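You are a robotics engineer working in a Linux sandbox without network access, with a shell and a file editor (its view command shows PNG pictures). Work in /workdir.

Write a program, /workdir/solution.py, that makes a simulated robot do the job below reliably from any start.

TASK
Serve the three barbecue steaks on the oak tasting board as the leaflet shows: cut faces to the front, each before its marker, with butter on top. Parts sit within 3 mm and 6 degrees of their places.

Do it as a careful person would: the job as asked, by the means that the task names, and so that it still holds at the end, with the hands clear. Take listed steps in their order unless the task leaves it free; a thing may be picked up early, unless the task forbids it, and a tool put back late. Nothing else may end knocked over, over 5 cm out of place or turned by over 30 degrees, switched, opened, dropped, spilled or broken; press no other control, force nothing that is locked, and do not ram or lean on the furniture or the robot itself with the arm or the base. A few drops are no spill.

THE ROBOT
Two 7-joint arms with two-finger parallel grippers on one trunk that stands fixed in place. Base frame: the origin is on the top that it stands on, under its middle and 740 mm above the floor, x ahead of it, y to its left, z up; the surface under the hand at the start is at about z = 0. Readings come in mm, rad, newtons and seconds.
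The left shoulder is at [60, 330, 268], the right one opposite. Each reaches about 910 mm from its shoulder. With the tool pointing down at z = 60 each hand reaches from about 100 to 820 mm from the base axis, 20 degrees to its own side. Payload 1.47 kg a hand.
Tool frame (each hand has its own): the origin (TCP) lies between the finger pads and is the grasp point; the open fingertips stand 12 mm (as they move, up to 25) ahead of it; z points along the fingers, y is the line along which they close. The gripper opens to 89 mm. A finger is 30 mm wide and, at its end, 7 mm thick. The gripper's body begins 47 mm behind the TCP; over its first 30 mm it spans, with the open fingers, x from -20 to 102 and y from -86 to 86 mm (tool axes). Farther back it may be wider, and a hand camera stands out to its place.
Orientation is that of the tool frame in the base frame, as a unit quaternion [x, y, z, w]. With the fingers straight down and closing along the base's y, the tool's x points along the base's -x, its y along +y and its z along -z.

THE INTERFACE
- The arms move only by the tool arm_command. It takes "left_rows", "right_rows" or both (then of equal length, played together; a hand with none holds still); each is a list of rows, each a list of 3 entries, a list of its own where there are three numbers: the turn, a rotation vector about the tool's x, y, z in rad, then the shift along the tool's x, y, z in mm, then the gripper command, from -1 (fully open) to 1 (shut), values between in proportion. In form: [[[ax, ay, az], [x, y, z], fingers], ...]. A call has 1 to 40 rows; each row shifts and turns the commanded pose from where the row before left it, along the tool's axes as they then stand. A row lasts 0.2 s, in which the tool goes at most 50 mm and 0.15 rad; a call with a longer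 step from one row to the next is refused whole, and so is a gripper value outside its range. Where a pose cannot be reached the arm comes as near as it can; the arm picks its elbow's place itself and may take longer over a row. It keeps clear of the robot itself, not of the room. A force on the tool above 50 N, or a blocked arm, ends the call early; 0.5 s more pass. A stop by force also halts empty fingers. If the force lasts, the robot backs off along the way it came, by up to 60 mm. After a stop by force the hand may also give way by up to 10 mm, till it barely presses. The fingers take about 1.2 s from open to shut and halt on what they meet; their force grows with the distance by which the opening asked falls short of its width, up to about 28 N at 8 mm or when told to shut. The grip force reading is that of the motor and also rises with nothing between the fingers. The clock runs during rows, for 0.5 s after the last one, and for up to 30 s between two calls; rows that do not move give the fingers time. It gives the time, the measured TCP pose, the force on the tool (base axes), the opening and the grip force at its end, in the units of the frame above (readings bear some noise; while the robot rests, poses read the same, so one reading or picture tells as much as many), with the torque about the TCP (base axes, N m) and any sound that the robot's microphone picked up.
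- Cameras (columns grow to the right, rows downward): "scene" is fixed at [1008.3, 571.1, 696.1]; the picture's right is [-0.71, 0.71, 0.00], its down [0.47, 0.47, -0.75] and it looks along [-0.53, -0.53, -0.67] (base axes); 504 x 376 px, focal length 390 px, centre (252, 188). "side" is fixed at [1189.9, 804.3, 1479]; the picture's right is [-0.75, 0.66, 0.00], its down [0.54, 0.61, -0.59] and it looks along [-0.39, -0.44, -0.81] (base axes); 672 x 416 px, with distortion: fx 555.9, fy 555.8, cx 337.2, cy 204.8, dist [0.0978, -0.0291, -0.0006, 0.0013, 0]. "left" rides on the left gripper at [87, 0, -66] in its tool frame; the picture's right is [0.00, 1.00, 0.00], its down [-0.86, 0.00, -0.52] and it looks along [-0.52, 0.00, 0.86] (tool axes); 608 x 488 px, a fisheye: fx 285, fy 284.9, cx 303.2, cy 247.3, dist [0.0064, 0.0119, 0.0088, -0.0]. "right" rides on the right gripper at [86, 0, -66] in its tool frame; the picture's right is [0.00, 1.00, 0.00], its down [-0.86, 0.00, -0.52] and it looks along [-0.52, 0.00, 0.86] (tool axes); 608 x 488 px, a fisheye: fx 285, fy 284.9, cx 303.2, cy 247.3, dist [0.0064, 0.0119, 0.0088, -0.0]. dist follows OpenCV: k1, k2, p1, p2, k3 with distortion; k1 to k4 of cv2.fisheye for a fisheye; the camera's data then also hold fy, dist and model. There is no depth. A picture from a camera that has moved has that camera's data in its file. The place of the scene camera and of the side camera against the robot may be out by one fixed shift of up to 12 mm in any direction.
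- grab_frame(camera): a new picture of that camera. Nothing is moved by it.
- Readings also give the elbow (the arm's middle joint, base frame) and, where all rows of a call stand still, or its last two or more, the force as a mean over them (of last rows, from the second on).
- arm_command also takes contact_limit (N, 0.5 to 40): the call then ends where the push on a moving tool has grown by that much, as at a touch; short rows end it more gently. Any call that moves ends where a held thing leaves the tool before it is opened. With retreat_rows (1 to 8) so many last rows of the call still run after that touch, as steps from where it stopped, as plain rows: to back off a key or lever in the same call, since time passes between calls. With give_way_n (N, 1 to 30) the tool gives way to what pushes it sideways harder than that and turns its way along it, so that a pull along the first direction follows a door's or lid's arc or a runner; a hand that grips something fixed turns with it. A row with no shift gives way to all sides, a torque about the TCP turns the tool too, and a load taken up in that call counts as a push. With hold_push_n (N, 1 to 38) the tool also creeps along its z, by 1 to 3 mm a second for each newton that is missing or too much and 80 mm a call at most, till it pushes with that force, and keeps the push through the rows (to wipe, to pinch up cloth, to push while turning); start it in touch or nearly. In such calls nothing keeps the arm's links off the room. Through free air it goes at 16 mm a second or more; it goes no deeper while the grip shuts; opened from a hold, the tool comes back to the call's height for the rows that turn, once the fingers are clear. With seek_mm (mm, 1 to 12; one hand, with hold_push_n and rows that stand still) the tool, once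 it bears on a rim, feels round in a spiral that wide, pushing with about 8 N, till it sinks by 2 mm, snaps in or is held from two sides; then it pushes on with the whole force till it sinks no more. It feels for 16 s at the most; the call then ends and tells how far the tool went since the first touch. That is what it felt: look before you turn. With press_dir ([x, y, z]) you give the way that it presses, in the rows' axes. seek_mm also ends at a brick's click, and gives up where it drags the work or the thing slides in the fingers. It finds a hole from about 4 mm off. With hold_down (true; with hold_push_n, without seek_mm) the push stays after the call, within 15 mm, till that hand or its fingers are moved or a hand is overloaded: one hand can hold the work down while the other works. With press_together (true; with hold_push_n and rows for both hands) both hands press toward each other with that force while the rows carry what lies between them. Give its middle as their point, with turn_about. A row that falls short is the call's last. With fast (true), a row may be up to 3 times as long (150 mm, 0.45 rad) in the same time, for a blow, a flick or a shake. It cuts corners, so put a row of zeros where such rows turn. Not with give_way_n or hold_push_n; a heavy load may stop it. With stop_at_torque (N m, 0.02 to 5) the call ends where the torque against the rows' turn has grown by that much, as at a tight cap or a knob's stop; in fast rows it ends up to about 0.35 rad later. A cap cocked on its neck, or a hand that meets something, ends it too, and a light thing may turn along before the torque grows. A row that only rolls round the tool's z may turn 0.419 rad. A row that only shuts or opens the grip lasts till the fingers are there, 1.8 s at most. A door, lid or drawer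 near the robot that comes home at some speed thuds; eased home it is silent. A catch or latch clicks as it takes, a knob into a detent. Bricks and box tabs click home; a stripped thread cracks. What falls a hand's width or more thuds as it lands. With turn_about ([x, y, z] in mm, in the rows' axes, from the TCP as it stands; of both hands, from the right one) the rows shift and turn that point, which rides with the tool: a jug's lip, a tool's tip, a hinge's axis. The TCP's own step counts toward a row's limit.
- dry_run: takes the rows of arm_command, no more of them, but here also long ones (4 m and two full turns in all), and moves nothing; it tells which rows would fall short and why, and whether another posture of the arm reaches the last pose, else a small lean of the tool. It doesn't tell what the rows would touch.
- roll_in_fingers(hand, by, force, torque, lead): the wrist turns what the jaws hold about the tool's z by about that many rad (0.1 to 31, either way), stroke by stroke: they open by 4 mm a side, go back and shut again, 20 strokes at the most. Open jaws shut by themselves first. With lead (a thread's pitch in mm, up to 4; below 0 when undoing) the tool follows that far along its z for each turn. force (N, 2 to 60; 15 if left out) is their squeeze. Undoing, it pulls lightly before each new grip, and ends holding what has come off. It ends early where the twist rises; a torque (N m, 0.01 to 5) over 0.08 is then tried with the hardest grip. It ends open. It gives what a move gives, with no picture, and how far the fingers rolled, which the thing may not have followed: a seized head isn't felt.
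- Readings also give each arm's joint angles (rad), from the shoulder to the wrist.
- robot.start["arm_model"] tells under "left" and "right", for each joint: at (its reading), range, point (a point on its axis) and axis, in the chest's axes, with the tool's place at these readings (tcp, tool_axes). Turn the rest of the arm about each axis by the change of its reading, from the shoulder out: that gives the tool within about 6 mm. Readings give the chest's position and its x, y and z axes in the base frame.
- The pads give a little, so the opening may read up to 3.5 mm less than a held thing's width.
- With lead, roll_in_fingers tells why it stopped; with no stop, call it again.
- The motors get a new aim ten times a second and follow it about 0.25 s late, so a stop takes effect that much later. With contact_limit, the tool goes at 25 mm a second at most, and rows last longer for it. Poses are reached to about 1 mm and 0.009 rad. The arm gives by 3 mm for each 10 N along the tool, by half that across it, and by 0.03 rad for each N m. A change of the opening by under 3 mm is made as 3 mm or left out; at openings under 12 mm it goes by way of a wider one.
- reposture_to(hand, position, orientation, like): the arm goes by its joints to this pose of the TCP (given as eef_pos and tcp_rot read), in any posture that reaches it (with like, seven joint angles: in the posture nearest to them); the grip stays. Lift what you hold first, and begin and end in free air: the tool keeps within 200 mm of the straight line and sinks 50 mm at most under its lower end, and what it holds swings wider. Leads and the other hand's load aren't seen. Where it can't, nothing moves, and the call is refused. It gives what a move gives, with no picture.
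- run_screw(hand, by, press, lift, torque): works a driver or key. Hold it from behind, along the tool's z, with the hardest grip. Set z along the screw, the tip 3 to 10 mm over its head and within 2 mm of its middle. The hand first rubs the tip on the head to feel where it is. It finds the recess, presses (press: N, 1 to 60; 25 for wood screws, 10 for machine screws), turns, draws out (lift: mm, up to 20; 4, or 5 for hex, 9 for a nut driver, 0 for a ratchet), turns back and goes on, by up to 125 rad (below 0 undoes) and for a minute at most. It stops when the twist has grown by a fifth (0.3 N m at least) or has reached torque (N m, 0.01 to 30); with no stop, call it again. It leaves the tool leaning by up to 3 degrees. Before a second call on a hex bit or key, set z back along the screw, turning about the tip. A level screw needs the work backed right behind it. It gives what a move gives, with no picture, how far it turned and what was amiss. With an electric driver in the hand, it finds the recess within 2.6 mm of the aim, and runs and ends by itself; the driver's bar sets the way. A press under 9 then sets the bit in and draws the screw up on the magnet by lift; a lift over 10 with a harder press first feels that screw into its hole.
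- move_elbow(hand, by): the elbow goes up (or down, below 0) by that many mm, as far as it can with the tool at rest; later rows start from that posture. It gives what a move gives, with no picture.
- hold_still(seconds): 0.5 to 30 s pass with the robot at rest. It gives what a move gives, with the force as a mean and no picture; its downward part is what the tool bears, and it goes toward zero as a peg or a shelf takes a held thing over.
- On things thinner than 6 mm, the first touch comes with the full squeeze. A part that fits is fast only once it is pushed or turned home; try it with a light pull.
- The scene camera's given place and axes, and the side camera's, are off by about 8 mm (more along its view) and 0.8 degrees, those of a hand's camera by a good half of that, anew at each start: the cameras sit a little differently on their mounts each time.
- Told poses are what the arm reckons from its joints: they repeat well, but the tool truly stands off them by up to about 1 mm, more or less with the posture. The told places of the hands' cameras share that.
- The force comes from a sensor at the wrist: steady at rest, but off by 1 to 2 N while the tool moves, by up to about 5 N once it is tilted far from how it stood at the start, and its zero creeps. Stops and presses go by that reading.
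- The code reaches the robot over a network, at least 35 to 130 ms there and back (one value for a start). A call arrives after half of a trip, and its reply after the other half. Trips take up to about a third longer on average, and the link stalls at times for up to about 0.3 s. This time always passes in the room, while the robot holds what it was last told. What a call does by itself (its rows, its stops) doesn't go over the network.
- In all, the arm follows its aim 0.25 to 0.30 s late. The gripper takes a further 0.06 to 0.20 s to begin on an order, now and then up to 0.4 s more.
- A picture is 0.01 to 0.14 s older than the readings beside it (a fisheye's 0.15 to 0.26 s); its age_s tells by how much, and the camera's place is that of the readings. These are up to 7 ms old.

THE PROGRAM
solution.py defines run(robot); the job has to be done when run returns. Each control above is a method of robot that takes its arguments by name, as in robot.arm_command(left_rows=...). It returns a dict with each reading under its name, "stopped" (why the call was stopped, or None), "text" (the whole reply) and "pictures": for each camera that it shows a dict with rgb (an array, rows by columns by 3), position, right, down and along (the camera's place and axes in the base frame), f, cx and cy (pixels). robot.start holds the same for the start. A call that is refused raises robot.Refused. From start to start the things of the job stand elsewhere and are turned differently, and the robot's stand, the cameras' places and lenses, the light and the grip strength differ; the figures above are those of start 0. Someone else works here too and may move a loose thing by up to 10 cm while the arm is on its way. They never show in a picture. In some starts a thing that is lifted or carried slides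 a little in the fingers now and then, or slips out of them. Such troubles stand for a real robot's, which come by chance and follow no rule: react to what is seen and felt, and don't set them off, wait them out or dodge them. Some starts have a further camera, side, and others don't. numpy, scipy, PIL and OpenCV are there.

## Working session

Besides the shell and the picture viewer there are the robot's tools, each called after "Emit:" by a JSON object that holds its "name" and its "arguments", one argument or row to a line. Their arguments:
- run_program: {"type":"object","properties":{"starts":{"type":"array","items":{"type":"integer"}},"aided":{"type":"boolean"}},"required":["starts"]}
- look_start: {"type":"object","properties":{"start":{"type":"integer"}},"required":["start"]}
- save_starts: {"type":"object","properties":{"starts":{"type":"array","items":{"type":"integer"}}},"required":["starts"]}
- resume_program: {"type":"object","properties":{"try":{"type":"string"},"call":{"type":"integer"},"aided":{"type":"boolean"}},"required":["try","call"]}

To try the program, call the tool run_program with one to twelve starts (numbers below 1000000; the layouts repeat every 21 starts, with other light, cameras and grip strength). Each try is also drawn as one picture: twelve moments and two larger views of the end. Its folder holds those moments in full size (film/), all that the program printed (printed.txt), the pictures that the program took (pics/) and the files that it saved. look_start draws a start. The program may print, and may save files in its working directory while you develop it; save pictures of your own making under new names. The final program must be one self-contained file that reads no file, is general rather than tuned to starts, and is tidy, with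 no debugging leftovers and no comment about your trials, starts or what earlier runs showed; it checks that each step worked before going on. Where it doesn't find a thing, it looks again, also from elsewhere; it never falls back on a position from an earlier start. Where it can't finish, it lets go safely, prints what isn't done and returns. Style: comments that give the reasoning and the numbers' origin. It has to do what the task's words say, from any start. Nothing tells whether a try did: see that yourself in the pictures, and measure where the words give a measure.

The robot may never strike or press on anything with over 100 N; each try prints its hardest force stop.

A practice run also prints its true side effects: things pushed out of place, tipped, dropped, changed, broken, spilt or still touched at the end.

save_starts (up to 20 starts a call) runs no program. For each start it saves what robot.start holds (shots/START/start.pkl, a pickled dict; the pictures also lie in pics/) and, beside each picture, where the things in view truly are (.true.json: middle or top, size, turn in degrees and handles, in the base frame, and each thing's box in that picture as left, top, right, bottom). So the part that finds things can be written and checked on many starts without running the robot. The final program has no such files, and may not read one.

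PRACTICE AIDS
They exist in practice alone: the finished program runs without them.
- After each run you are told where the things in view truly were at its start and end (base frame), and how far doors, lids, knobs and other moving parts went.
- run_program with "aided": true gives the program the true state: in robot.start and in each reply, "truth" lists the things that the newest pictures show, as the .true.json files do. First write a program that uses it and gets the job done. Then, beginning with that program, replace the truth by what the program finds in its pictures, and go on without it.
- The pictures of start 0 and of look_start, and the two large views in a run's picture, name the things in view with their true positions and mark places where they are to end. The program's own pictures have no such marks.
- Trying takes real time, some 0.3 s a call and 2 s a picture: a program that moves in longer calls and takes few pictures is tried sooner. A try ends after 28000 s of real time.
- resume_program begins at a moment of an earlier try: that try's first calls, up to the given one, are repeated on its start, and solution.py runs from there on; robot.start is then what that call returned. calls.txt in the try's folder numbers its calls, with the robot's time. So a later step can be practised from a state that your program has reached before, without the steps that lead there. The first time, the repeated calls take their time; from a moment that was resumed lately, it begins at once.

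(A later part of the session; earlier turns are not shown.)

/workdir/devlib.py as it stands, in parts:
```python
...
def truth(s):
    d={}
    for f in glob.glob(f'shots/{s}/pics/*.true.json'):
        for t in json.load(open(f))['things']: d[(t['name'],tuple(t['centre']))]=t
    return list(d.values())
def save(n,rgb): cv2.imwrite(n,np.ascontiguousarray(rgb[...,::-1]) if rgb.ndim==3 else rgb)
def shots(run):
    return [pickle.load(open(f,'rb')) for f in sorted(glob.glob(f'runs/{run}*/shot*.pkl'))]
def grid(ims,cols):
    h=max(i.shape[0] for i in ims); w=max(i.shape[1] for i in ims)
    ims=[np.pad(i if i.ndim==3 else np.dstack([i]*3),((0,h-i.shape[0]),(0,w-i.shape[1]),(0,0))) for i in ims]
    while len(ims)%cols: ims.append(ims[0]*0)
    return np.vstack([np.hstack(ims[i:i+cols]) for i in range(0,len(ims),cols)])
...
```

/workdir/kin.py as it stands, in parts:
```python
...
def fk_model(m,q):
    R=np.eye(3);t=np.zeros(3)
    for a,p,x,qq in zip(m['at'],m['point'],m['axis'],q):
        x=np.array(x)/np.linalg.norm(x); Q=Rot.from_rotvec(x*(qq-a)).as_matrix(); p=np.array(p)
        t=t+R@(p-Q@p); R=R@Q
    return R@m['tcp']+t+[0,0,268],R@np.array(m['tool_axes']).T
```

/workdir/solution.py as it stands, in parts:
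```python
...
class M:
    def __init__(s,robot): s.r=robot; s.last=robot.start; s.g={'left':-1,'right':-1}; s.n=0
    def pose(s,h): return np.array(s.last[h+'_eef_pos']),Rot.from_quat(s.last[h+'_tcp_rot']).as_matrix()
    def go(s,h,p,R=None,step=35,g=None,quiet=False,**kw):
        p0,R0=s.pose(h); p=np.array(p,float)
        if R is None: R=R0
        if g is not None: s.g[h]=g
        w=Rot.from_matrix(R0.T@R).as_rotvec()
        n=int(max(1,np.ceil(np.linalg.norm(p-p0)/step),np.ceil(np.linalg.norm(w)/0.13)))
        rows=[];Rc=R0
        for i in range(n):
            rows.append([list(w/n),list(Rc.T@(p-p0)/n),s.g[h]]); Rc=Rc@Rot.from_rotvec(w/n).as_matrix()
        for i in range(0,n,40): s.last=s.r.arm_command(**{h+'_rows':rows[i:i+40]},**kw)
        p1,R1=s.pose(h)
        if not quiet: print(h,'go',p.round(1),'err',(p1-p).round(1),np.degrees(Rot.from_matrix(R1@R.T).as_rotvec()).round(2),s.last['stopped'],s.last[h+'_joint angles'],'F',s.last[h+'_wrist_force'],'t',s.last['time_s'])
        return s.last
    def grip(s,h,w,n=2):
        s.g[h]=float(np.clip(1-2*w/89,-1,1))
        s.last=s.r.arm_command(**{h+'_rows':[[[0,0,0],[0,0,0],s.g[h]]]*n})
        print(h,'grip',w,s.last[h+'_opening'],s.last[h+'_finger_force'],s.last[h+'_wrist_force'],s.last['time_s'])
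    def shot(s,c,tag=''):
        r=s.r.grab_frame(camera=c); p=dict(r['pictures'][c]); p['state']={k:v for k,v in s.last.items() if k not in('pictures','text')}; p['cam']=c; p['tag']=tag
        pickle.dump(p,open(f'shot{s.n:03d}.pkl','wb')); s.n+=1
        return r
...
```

View /workdir/v/c2_scenes.png

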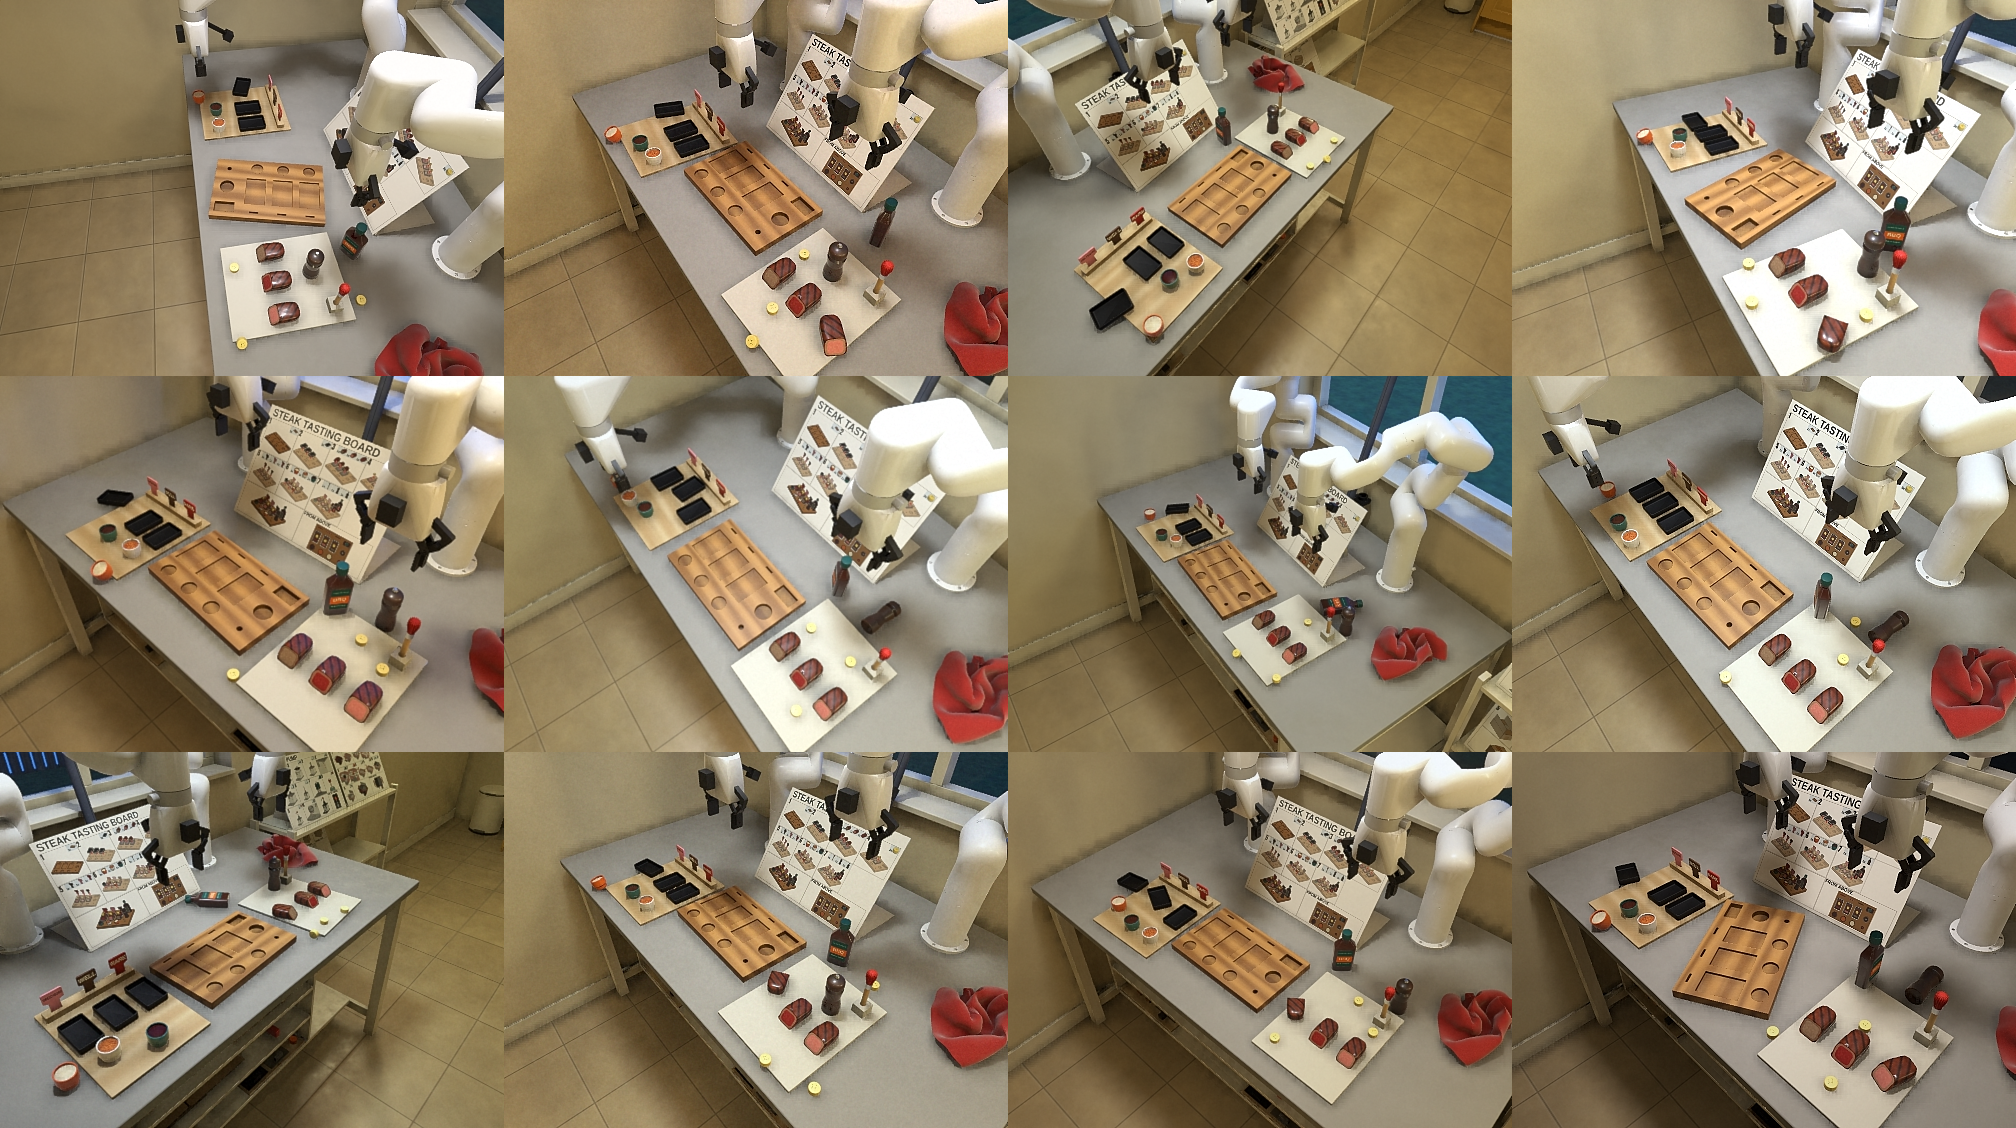

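```bash
mkdir -p /workdir/src && cd /workdir && cat > src/a_base.py <<'EOF'
"""Serve three steaks on the oak tasting board as its leaflet shows.

Lengths are in mm, forces in N. A pose is a 4 x 4 matrix, in the base frame unless said otherwise.
"""
import itertools
from math import atan2, ceil, cos, degrees, pi, radians, sin

import cv2
import numpy as np
from numpy.linalg import inv, norm
from scipy.ndimage import gaussian_filter1d
from scipy.spatial import ConvexHull
from scipy.spatial.transform import Rotation


class Trouble(Exception):
    """A step did not work out; the text says how."""


# ---------------------------------------------------------------- poses

X, Y, Z = np.eye(3)


def shift(x=0.0, y=0.0, z=0.0):
    pose = np.eye(4)
    pose[:3, 3] = x, y, z
    return pose


def turn(vector):
    pose = np.eye(4)
    pose[:3, :3] = cv2.Rodrigues(np.array(vector, float))[0]
    return pose


def about(axis, angle):
    """A turn by an angle in degrees."""
    return turn(np.asarray(axis) * radians(angle))


def turn_of(pose):
    return Rotation.from_matrix(pose[:3, :3]).as_rotvec()


def moved(pose, points):
    return np.asarray(points) @ pose[:3, :3].T + pose[:3, 3]


def gap(a, b):
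    """Distance and angle in degrees between two poses."""
    cosine = (np.sum(a[:3, :3] * b[:3, :3]) - 1) / 2
    return norm(a[:3, 3] - b[:3, 3]), degrees(np.arccos(np.clip(cosine, -1, 1)))


def between(a, b, share):
    step = inv(a) @ b
    return a @ shift(*step[:3, 3] * share) @ turn(turn_of(step) * share)


def swing(a, b):
    """The smallest turn, as a rotation vector, that takes direction a to direction b."""
    axis = np.cross(a, b)
    return axis * atan2(norm(axis), a @ b) / max(norm(axis), 1e-9)


def lean(pose):
    """Degrees between a pose's z axis and the vertical."""
    return degrees(np.arccos(np.clip(pose[2, 2], -1, 1)))


def wrapped(angle):
    return (angle + pi) % (2 * pi) - pi


def unit(vectors):
    return vectors / np.maximum(norm(vectors, axis=-1, keepdims=True), 1e-9)


DOWN = np.diag([-1.0, 1.0, -1.0, 1.0])  # fingers down, closing along y, camera looking along +x
EOF
cat > src/d_arm.py <<'EOF'


# ---------------------------------------------------------------- the arms

OPEN = 89.0
# The camera on its stalk as the robot's description gives it; the survey finds how it really sits.
MOUNT = shift(86.6, 0, -66) @ about(Y, -31.2) @ about(Z, 90)


class Arm:
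    """One arm with its gripper and camera."""

    def __init__(self, robot, side):
        self.robot, self.side = robot, side
        self.sign = 1 if side == "left" else -1
        self.model = {key: np.array(value, float) for key, value in robot.start["arm_model"][side].items()}
        self.chest = shift(*robot.start["chest position"])
        self.chest[:3, :3] = np.transpose(robot.start["chest axes"])
        self.shoulder = moved(self.chest, self.model["point"][0])
        self.mount = MOUNT
        self.asked = OPEN
        self.aim = None
        self.solved = {}
        self.note(robot.start)

    def note(self, reply):
        self.pose = shift(*reply[self.side + "_eef_pos"])
        self.pose[:3, :3] = Rotation.from_quat(reply[self.side + "_tcp_rot"]).as_matrix()
        self.joints = np.array(reply[self.side + "_joint angles"])
        self.force = np.array(reply[self.side + "_wrist_force"])
        self.moment = np.array(reply[self.side + "_moment"])
        self.opening = reply[self.side + "_opening"]
        self.squeeze = reply[self.side + "_finger_force"]
        self.stopped = reply["stopped"]
        # Rows add to the commanded pose, which is not told. The joints stick a few tenths of a mm
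        # off it at random, so each reading moves the estimate of it only half way.
        if self.aim is None or self.stopped or gap(self.aim, self.pose)[0] > 2.5:
            self.aim = self.pose
        else:
            self.aim = between(self.aim, self.pose, 0.5)

    def chain(self, joints):
        """The tool's pose, and a point and direction of each joint's axis."""
        frame, points, axes = self.chest, [], []
        for angle, point, axis in zip(joints - self.model["at"], self.model["point"], self.model["axis"]):
            points.append(moved(frame, point))
            axes.append(frame[:3, :3] @ axis)
            link = turn(axis * angle)
            link[:3, 3] = point - link[:3, :3] @ point
            frame = frame @ link
        tool = shift(*self.model["tcp"])
        tool[:3, :3] = self.model["tool_axes"].T
        return frame @ tool, np.array(points), np.array(axes)

    def posture(self, pose):
        """Joint angles for a pose with the elbow at its highest, or None where it is out of reach."""
        key = tuple(np.round(np.r_[pose[:3, 3] / 4, pose[:3, 2] * 50]))
        if key not in self.solved:
            self.solved[key] = self.reach_for(pose[:3, 3], pose[:3, 2])
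        if self.solved[key] is None:
            return None
        joints, tool, points = self.solved[key]
        roll = atan2(pose[:3, 0] @ tool[:3, 1], pose[:3, 0] @ tool[:3, 0])
        way = np.sign(self.model["axis"][6] @ self.model["tool_axes"][2])
        return np.r_[joints[:6], wrapped(roll * way)]

    def reach_for(self, place, direction):
        """Damped least squares on the five joints that set the tool's place and direction."""
        free = [0, 1, 3, 4, 5]
        joints = np.array([-self.sign * self.bearing(place), 0, 0, 2, 0, 1.2, 0])
        for _ in range(25):
            tool, points, axes = self.chain(joints)
            miss = np.r_[place - tool[:3, 3], 200 * (direction - tool[:3, 2])]
            if norm(miss) < 1:
                low, high = self.model["range"].T
                inside = np.all((joints > low + 0.15) & (joints < high - 0.15))
                # The arm is straight with its wrist 649 mm from the shoulder.
                return (joints, tool, points) if inside and norm(points[4] - self.shoulder) < 638 else None
            slope = np.c_[np.cross(axes, tool[:3, 3] - points), 200 * np.cross(axes, tool[:3, 2])][free]
            step = np.linalg.solve(slope @ slope.T + 100 * np.eye(5), slope @ miss)
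            joints[free] += step * min(1, 0.5 / norm(step))
        return None

    def bearing(self, place):
        return atan2(place[1] - self.shoulder[1], place[0] - self.shoulder[0])

    def path(self, start, end, roll, pace):
        """Poses of the rows from start to end, with the last joint turning by about roll."""
        tilts = [swing(-Z, pose[:3, 2]) for pose in (start, end)]
        level = [turn(-tilt) @ pose @ DOWN for tilt, pose in zip(tilts, (start, end))]
        yaws = [atan2(pose[1, 0], pose[0, 0]) for pose in level]
        expected = self.sign * roll + self.bearing(end[:3, 3]) - self.bearing(start[:3, 3])
        spin = expected + wrapped(yaws[1] - yaws[0] - expected)
        line, tip = end[:3, 3] - start[:3, 3], tilts[1] - tilts[0]
        full_rows = max(norm(line) / pace, np.hypot(abs(spin) + 0.4 * norm(tip), norm(tip)) / 0.14)
        # Fast moves speed up and slow down over two rows, so that nothing is jerked in the fingers.
        count = ceil(full_rows) + 2 if pace > 5 else max(1, ceil(full_rows))
        speeds = np.minimum(np.minimum(np.arange(count) + 1, count - np.arange(count)), 3 if pace > 5 else 1)
        return [shift(*start[:3, 3] + s * line) @ turn(tilts[0] + s * tip) @ turn(Z * (yaws[0] + s * spin)) @ DOWN
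                for s in np.cumsum(speeds) / speeds.sum()]

    def play(self, poses, **options):
        """Runs one row for each pose; False if the robot stopped on the way."""
        for first in range(0, len(poses), 40):
            part = poses[first:first + 40]
            steps = [inv(a) @ b for a, b in zip([self.aim] + part, part)]
            rows = [[turn_of(s).tolist(), s[:3, 3].tolist(), float(1 - 2 * self.asked / OPEN)] for s in steps]
            self.aim = part[-1]
            self.note(self.robot.arm_command(**{self.side + "_rows": rows}, **options))
            if self.stopped:
                return False
        return True

    def travel(self, *poses, pace=40):
        """Goes through free air, in straight lines from pose to pose."""
        rows, start, last = [], self.aim, self.joints[6]
        for pose in poses:
            joints = self.posture(pose)
            if joints is None:
                raise Trouble(f"the {self.side} arm cannot reach {pose[:3, 3].round()}")
            if max(gap(start, pose)) > 0.05:
                rows += self.path(start, pose, joints[6] - last, pace)
            start, last = pose, joints[6]
        if not self.play(rows):
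            raise Trouble(f"the {self.side} arm was stopped: {self.stopped}")

    def rest(self):
        self.note(self.robot.hold_still(seconds=0.5))

    def reposture(self, pose):
        quaternion = Rotation.from_matrix(pose[:3, :3]).as_quat()
        self.aim = None
        self.note(self.robot.reposture_to(hand=self.side, position=pose[:3, 3].tolist(),
                                          orientation=quaternion.tolist(), like=self.posture(pose).tolist()))
EOF
cat > d1.py <<'EOF'
import sys; sys.path.insert(0,'/workdir')
exec(open('/workdir/src/a_base.py').read()); exec(open('/workdir/src/d_arm.py').read())
import pickle
def eye(at,yaw,pitch=0):
    R=about(Z,yaw)@about(Y,pitch)@DOWN
    return shift(*at)@R@shift(*-MOUNT[:3,3])
def run(robot):
    log=open('log.txt','w'); shots=[]; truth={}
    A={s:Arm(robot,s) for s in('left','right')}
    board=[t for t in robot.start['truth'] if 'board' in t['name']][0]['centre']
    park={s:shift(400,470*a.sign,320)@about(Z,degrees(a.bearing([400,470*a.sign]))+180)@DOWN for s,a in A.items()}
    def say(a,T): print(a.side,T[:3,3].round(),'err',np.round(gap(T,a.pose),2),'q',a.joints.round(2),'ik',a.posture(T).round(2),file=log,flush=True)
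    for s,a in A.items():
        a.travel(shift(z=max(0,300-a.pose[2,3]))@a.pose); a.reposture(park[s]); say(a,park[s])
    for s,a in A.items():
        g=a.sign; V=[]
        V+=[eye((500,560*g,350),-90*g),eye((620,430*g,350),180),eye((450,300*g,350),180),eye((500,220*g,350),90*g)]
        b=degrees(a.bearing(board))
        for rel,z,pitch in((55,320,0),(140,290,15),(225,290,-15),(305,320,0)):
            yaw=b+g*rel; f=np.array([cos(radians(yaw)),sin(radians(yaw))]); c=np.array(board[:2])-f*(z-22)*np.tan(radians(10-pitch))
            V.append(eye((*c,z),yaw,pitch))
        for i,T in enumerate(V):
            if a.posture(T) is None: print('unreachable',i,T[:3,3],file=log); continue
            a.travel(T); p0=a.pose; a.rest(); say(a,T); print('   settle',np.round(gap(p0,a.pose),2),file=log)
            r=robot.grab_frame(camera=s); p=dict(r['pictures'][s]); p.update(tool=a.pose,side=s,opening=a.opening,i=i); shots.append(p)
            for t in r.get('truth',[]): truth[(t['name'],tuple(t['centre']))]=t
        a.travel(park[s]); say(a,park[s])
    pickle.dump(dict(shots=shots,truth=list(truth.values()),start={k:v for k,v in robot.start.items() if k!='pictures'}),open('survey.pkl','wb'))
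EOF
cp d1.py solution.py; python3 - <<'EOF'
import pickle,time
exec(open('/workdir/d1.py').read())
class R: start=pickle.load(open('/workdir/shots/0/start.pkl','rb'))
print(MOUNT.round(3))
for s in('left','right'):
    a=Arm(R,s); print(a.chain(a.joints)[0].round(2)[:3,3],a.pose[:3,3],a.posture(a.pose),a.joints)
    for yaw in (0,90,180,270):
        t=time.time();T=shift(500,0,200)@about(Z,yaw)@DOWN;q=a.posture(T);print(q.round(2),np.round(gap(a.chain(q)[0],T),2),round(time.time()-t,4))
EOF
```

```text
[[  0.     -0.855  -0.518  86.6  ]
 [  1.      0.      0.      0.   ]
 [  0.     -0.518   0.855 -66.   ]
 [  0.      0.      0.      1.   ]]
[372.36 275.03 298.64] [372.4 275.3 298.8] [ 1.73194603e-01 -5.56032551e-01  0.00000000e+00  2.34667504e+00
 -2.58345143e-05  1.35078119e+00 -2.96814362e+00] [ 0.866 -0.663 -0.517  2.335 -0.314  1.41  -2.646]
[ 0.64  0.29  0.    1.76  0.    1.1  -2.5 ] [0.26 0.  ] 0.0007
[ 0.64  0.29  0.    1.76  0.    1.1  -0.93] [0.23 0.  ] 0.0001
[0.64 0.29 0.   1.76 0.   1.1  0.64] [0.23 0.  ] 0.0001
[0.64 0.29 0.   1.76 0.   1.1  2.21] [0.25 0.  ] 0.0001
[455.2  -84.35 245.31] [455.2 -84.2 246. ] [ 5.56529305e-01 -2.52357717e-02  0.00000000e+00  2.01657492e+00
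  8.77665147e-05  1.15058426e+00 -2.58333775e+00] [ 0.456 -0.024  0.099  2.018  0.003  1.148 -2.587]
[ 0.64  0.29  0.    1.76  0.    1.1  -2.5 ] [0.34 0.  ] 0.0006
[0.64 0.29 0.   1.76 0.   1.1  2.21] [0.35 0.  ] 0.0001
[0.64 0.29 0.   1.76 0.   1.1  0.64] [0.25 0.  ] 0.0001
[ 0.64  0.29  0.    1.76  0.    1.1  -0.93] [0.24 0.  ] 0.0001
```

Emit:
{"name": "run_program", "arguments": {
  "starts": [0,10],
  "aided": true
}}

```text
start 0: the program ran to its end; ended at 85 s after 54 calls; force stops 0; side effects: none; picture: runs/008_start0/film.png
truly, at the start (base frame, mm): oak tasting board middle [495.0, 10.0, 11.0], turned 88.0 degrees; cast iron dish middle [565.0, -464.0, 15.0], turned 27.0 degrees; rare steak middle [550.0, 320.0, 24.0], turned 90.0 degrees; herb butter round middle [661.0, 227.0, 16.0], turned 126.0 degrees; rare marker middle [415.0, -240.0, 43.0], turned 90.0 degrees; barbecue sauce dip middle [610.0, -346.0, 25.0], turned -172.0 degrees; cast iron dish middle [512.0, -320.0, 18.0], turned 90.0 degrees; medium steak middle [550.0, 400.0, 24.0], turned 90.0 degrees; herb butter round middle [483.0, 254.0, 16.0], turned 158.0 degrees; medium marker middle [415.0, -400.0, 43.0], turned 90.0 degrees; chili flakes dip middle [625.0, -240.0, 25.0], turned 90.0 degrees; cast iron dish middle [512.0, -240.0, 18.0], turned 90.0 degrees; well done steak middle [550.0, 240.0, 24.0], turned 90.0 degrees; herb butter round middle [690.0, 384.0, 11.0], turned -109.0 degrees; well done marker middle [415.0, -320.0, 43.0], turned 90.0 degrees; horseradish dip middle [658.0, -419.0, 25.0], turned 63.0 degrees
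truly, at the end (base frame, mm): oak tasting board middle [495.0, 10.0, 11.0], turned 88.0 degrees; cast iron dish middle [565.0, -464.0, 15.0], turned 27.0 degrees; rare steak middle [550.0, 320.0, 24.0], turned 90.0 degrees; herb butter round middle [661.0, 227.0, 16.0], turned 126.0 degrees; rare marker middle [415.0, -240.0, 43.0], turned 90.0 degrees; barbecue sauce dip middle [610.0, -346.0, 25.0], turned -172.0 degrees; cast iron dish middle [512.0, -320.0, 18.0], turned 90.0 degrees; medium steak middle [550.0, 400.0, 24.0], turned 90.0 degrees; herb butter round middle [483.0, 254.0, 16.0], turned 158.0 degrees; medium marker middle [415.0, -400.0, 43.0], turned 90.0 degrees; chili flakes dip middle [625.0, -240.0, 25.0], turned 90.0 degrees; cast iron dish middle [512.0, -240.0, 18.0], turned 90.0 degrees; well done steak middle [550.0, 240.0, 24.0], turned 90.0 degrees; herb butter round middle [690.0, 384.0, 11.0], turned -109.0 degrees; well done marker middle [415.0, -320.0, 43.0], turned 90.0 degrees; horseradish dip middle [658.0, -419.0, 25.0], turned 63.0 degrees

start 10: the program ran to its end; ended at 95 s after 55 calls; force stops 0; side effects: none; picture: runs/008_start10/film.png
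truly, at the start (base frame, mm): oak tasting board middle [543.0, 14.0, 11.0], turned 91.0 degrees; cast iron dish middle [512.0, -400.0, 18.0], turned 90.0 degrees; rare steak middle [550.0, 320.0, 24.0], turned 90.0 degrees; herb butter round middle [471.0, 240.0, 16.0], turned 79.0 degrees; rare marker middle [415.0, -240.0, 43.0], turned 90.0 degrees; barbecue sauce dip middle [625.0, -320.0, 25.0], turned 90.0 degrees; cast iron dish middle [480.0, -325.0, 18.0], turned -84.0 degrees; medium steak middle [550.0, 400.0, 24.0], turned 90.0 degrees; herb butter round middle [452.0, 357.0, 16.0], turned -114.0 degrees; medium marker middle [415.0, -400.0, 43.0], turned 90.0 degrees; chili flakes dip middle [643.0, -386.0, 25.0], turned -88.0 degrees; cast iron dish middle [512.0, -240.0, 18.0], turned 90.0 degrees; well done steak middle [550.0, 240.0, 24.0], turned 90.0 degrees; herb butter round middle [621.0, 368.0, 16.0], turned 38.0 degrees; well done marker middle [415.0, -320.0, 43.0], turned 90.0 degrees; horseradish dip middle [637.0, -479.0, 16.0], turned -2.0 degrees
truly, at the end (base frame, mm): oak tasting board middle [543.0, 14.0, 11.0], turned 91.0 degrees; cast iron dish middle [512.0, -400.0, 18.0], turned 90.0 degrees; rare steak middle [550.0, 320.0, 24.0], turned 90.0 degrees; herb butter round middle [471.0, 240.0, 16.0], turned 79.0 degrees; rare marker middle [415.0, -240.0, 43.0], turned 90.0 degrees; barbecue sauce dip middle [625.0, -320.0, 25.0], turned 90.0 degrees; cast iron dish middle [480.0, -325.0, 18.0], turned -84.0 degrees; medium steak middle [550.0, 400.0, 24.0], turned 90.0 degrees; herb butter round middle [452.0, 357.0, 16.0], turned -114.0 degrees; medium marker middle [415.0, -400.0, 43.0], turned 90.0 degrees; chili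 flakes dip middle [643.0, -386.0, 25.0], turned -88.0 degrees; cast iron dish middle [512.0, -240.0, 18.0], turned 90.0 degrees; well done steak middle [550.0, 240.0, 24.0], turned 90.0 degrees; herb butter round middle [621.0, 368.0, 16.0], turned 38.0 degrees; well done marker middle [415.0, -320.0, 43.0], turned 90.0 degrees; horseradish dip middle [637.0, -479.0, 16.0], turned -2.0 degrees
```

```bash
cd /workdir; cat runs/008_start0/log.txt; ls -la --time-style=full-iso runs/008_start*/log.txt runs/008_start*/solution.py; python3 -c "
from devlib import *
D=pickle.load(open('runs/008_start10/survey.pkl','rb'))
save('v/c2_s10.png',cv2.resize(grid([p['rgb'] for p in D['shots']],4),None,fx=.8,fy=.8,interpolation=cv2.INTER_AREA)); print(D['truth'][0])"
```

```text
left [400. 470. 320.] err [0.5  0.23] q [-0.39 -0.38 -0.    2.15 -0.    1.37 -0.  ] ik [-0.39 -0.38  0.    2.15 -0.    1.37  0.  ]
right [ 400. -470.  320.] err [0.97 0.26] q [-0.38 -0.38 -0.01  2.15  0.    1.37  0.  ] ik [-0.39 -0.38  0.    2.15  0.    1.37  0.  ]
left [500. 473. 284.] err [1.3 0.2] q [-0.46 -0.05  0.14  1.94  0.    1.25  1.25] ik [-0.32 -0.05  0.    1.94  0.    1.26  1.26]
   settle [0.3 0. ]
left [533. 430. 284.] err [0.62 0.38] q [-0.37  0.02  0.16  1.86 -0.    1.26 -0.2 ] ik [-0.21  0.02  0.    1.86  0.    1.26 -0.21]
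   settle [0.37 0.11]
left [363. 300. 284.] err [1.3  0.26] q [-0.26 -0.63  0.27  2.42  0.17  1.34 -0.07] ik [ 0.1  -0.6   0.    2.42 -0.    1.32  0.1 ]
   settle [0.62 0.11]
left [500. 307. 284.] err [0.54 0.46] q [-0.04 -0.12  0.09  2.01  0.01  1.26 -1.53] ik [ 0.05 -0.13  0.    2.02  0.    1.25 -1.52]
   settle [0.32 0.08]
left [527.  21. 254.] err [0.72 0.47] q [ 0.27  0.31  0.37  1.6  -0.12  1.25 -2.15] ik [ 0.58  0.29  0.    1.6   0.    1.25 -2.23]
   settle [0.64 0.16]
left [474.  97. 204.] err [0.87 0.11] q [ 0.18 -0.06  0.26  2.24  0.3   0.83 -1.09] ik [ 0.44 -0.07  0.    2.24  0.28  0.82 -1.07]
   settle [0.42 0.09]
left [519.  14. 249.] err [0.74 0.3 ] q [0.39 0.47 0.2  1.34 0.08 1.53 0.71] ik [0.53 0.47 0.   1.33 0.16 1.55 0.66]
   settle [0.24 0.11]
left [494. -24. 254.] err [0.59 0.33] q [ 0.66  0.3   0.03  1.59 -0.    1.25  2.24] ik [0.68 0.29 0.   1.6  0.   1.25 2.23]
   settle [0.35 0.16]
left [400. 470. 320.] err [1.16 0.43] q [ 0.32 -0.46 -0.56  2.14 -0.24  1.41  0.23] ik [-0.39 -0.38  0.    2.15 -0.    1.37  0.  ]
right [ 500. -473.  284.] err [0.6 0.4] q [-0.46 -0.06  0.14  1.94  0.    1.25  1.25] ik [-0.31 -0.05  0.    1.94  0.    1.26  1.26]
   settle [0.41 0.  ]
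right [ 533. -430.  284.] err [1.02 0.28] q [-0.37  0.02  0.16  1.86 -0.01  1.27 -0.2 ] ik [-0.21  0.02  0.    1.86  0.    1.26 -0.21]
   settle [0.14 0.11]
right [ 363. -300.  284.] err [0.57 0.26] q [-0.26 -0.63  0.28  2.41  0.17  1.35 -0.08] ik [ 0.1  -0.6   0.    2.42  0.    1.32  0.1 ]
   settle [0.54 0.  ]
right [ 500. -307.  284.] err [0.46 0.3 ] q [-0.05 -0.12  0.09  2.01  0.02  1.25 -1.53] ik [ 0.05 -0.13  0.    2.02  0.    1.25 -1.52]
   settle [0.32 0.08]
right [528.   0. 254.] err [1.04 0.2 ] q [ 0.3   0.36  0.39  1.53 -0.14  1.28 -2.14] ik [ 0.61  0.33  0.    1.54  0.    1.27 -2.23]
   settle [0.5  0.16]
right [476. -78. 204.] err [0.08 0.15] q [ 0.2  -0.03  0.27  2.2   0.29  0.82 -1.07] ik [ 0.47 -0.03  0.    2.2   0.28  0.82 -1.06]
   settle [0.2  0.09]
right [519.   7. 249.] err [0.5 0.3] q [0.43 0.52 0.19 1.26 0.08 1.56 0.72] ik [0.56 0.52 0.   1.25 0.16 1.57 0.67]
   settle [0.22 0.  ]
right [493.  44. 254.] err [0.63 0.26] q [ 0.71  0.34 -0.    1.52  0.    1.28  2.23] ik [0.71 0.33 0.   1.54 0.   1.27 2.23]
   settle [0.14 0.08]
right [ 400. -470.  320.] err [0.85 0.2 ] q [ 0.35 -0.48 -0.59  2.14 -0.26  1.41  0.25] ik [-0.39 -0.38  0.    2.15  0.    1.37  0.  ]
-rw-r--r-- 1 agent agent 2950 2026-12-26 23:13:51.919847632 +0000 runs/008_start0/log.txt
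-rw-r--r-- 1 agent agent 1923 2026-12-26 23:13:15.706056081 +0000 runs/008_start0/solution.py
-rw-r--r-- 1 agent agent 2957 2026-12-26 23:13:56.156393700 +0000 runs/008_start10/log.txt
-rw-r--r-- 1 agent agent 1923 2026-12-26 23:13:16.223797100 +0000 runs/008_start10/solution.py
{'name': 'oak tasting board', 'centre': [543.0, 14.0, 11.0], 'size': [330.0, 210.0, 22.0], 'yaw': 91.0, 'tilt': 0, 'foot_top_z': [0.0, 22.0]}
```

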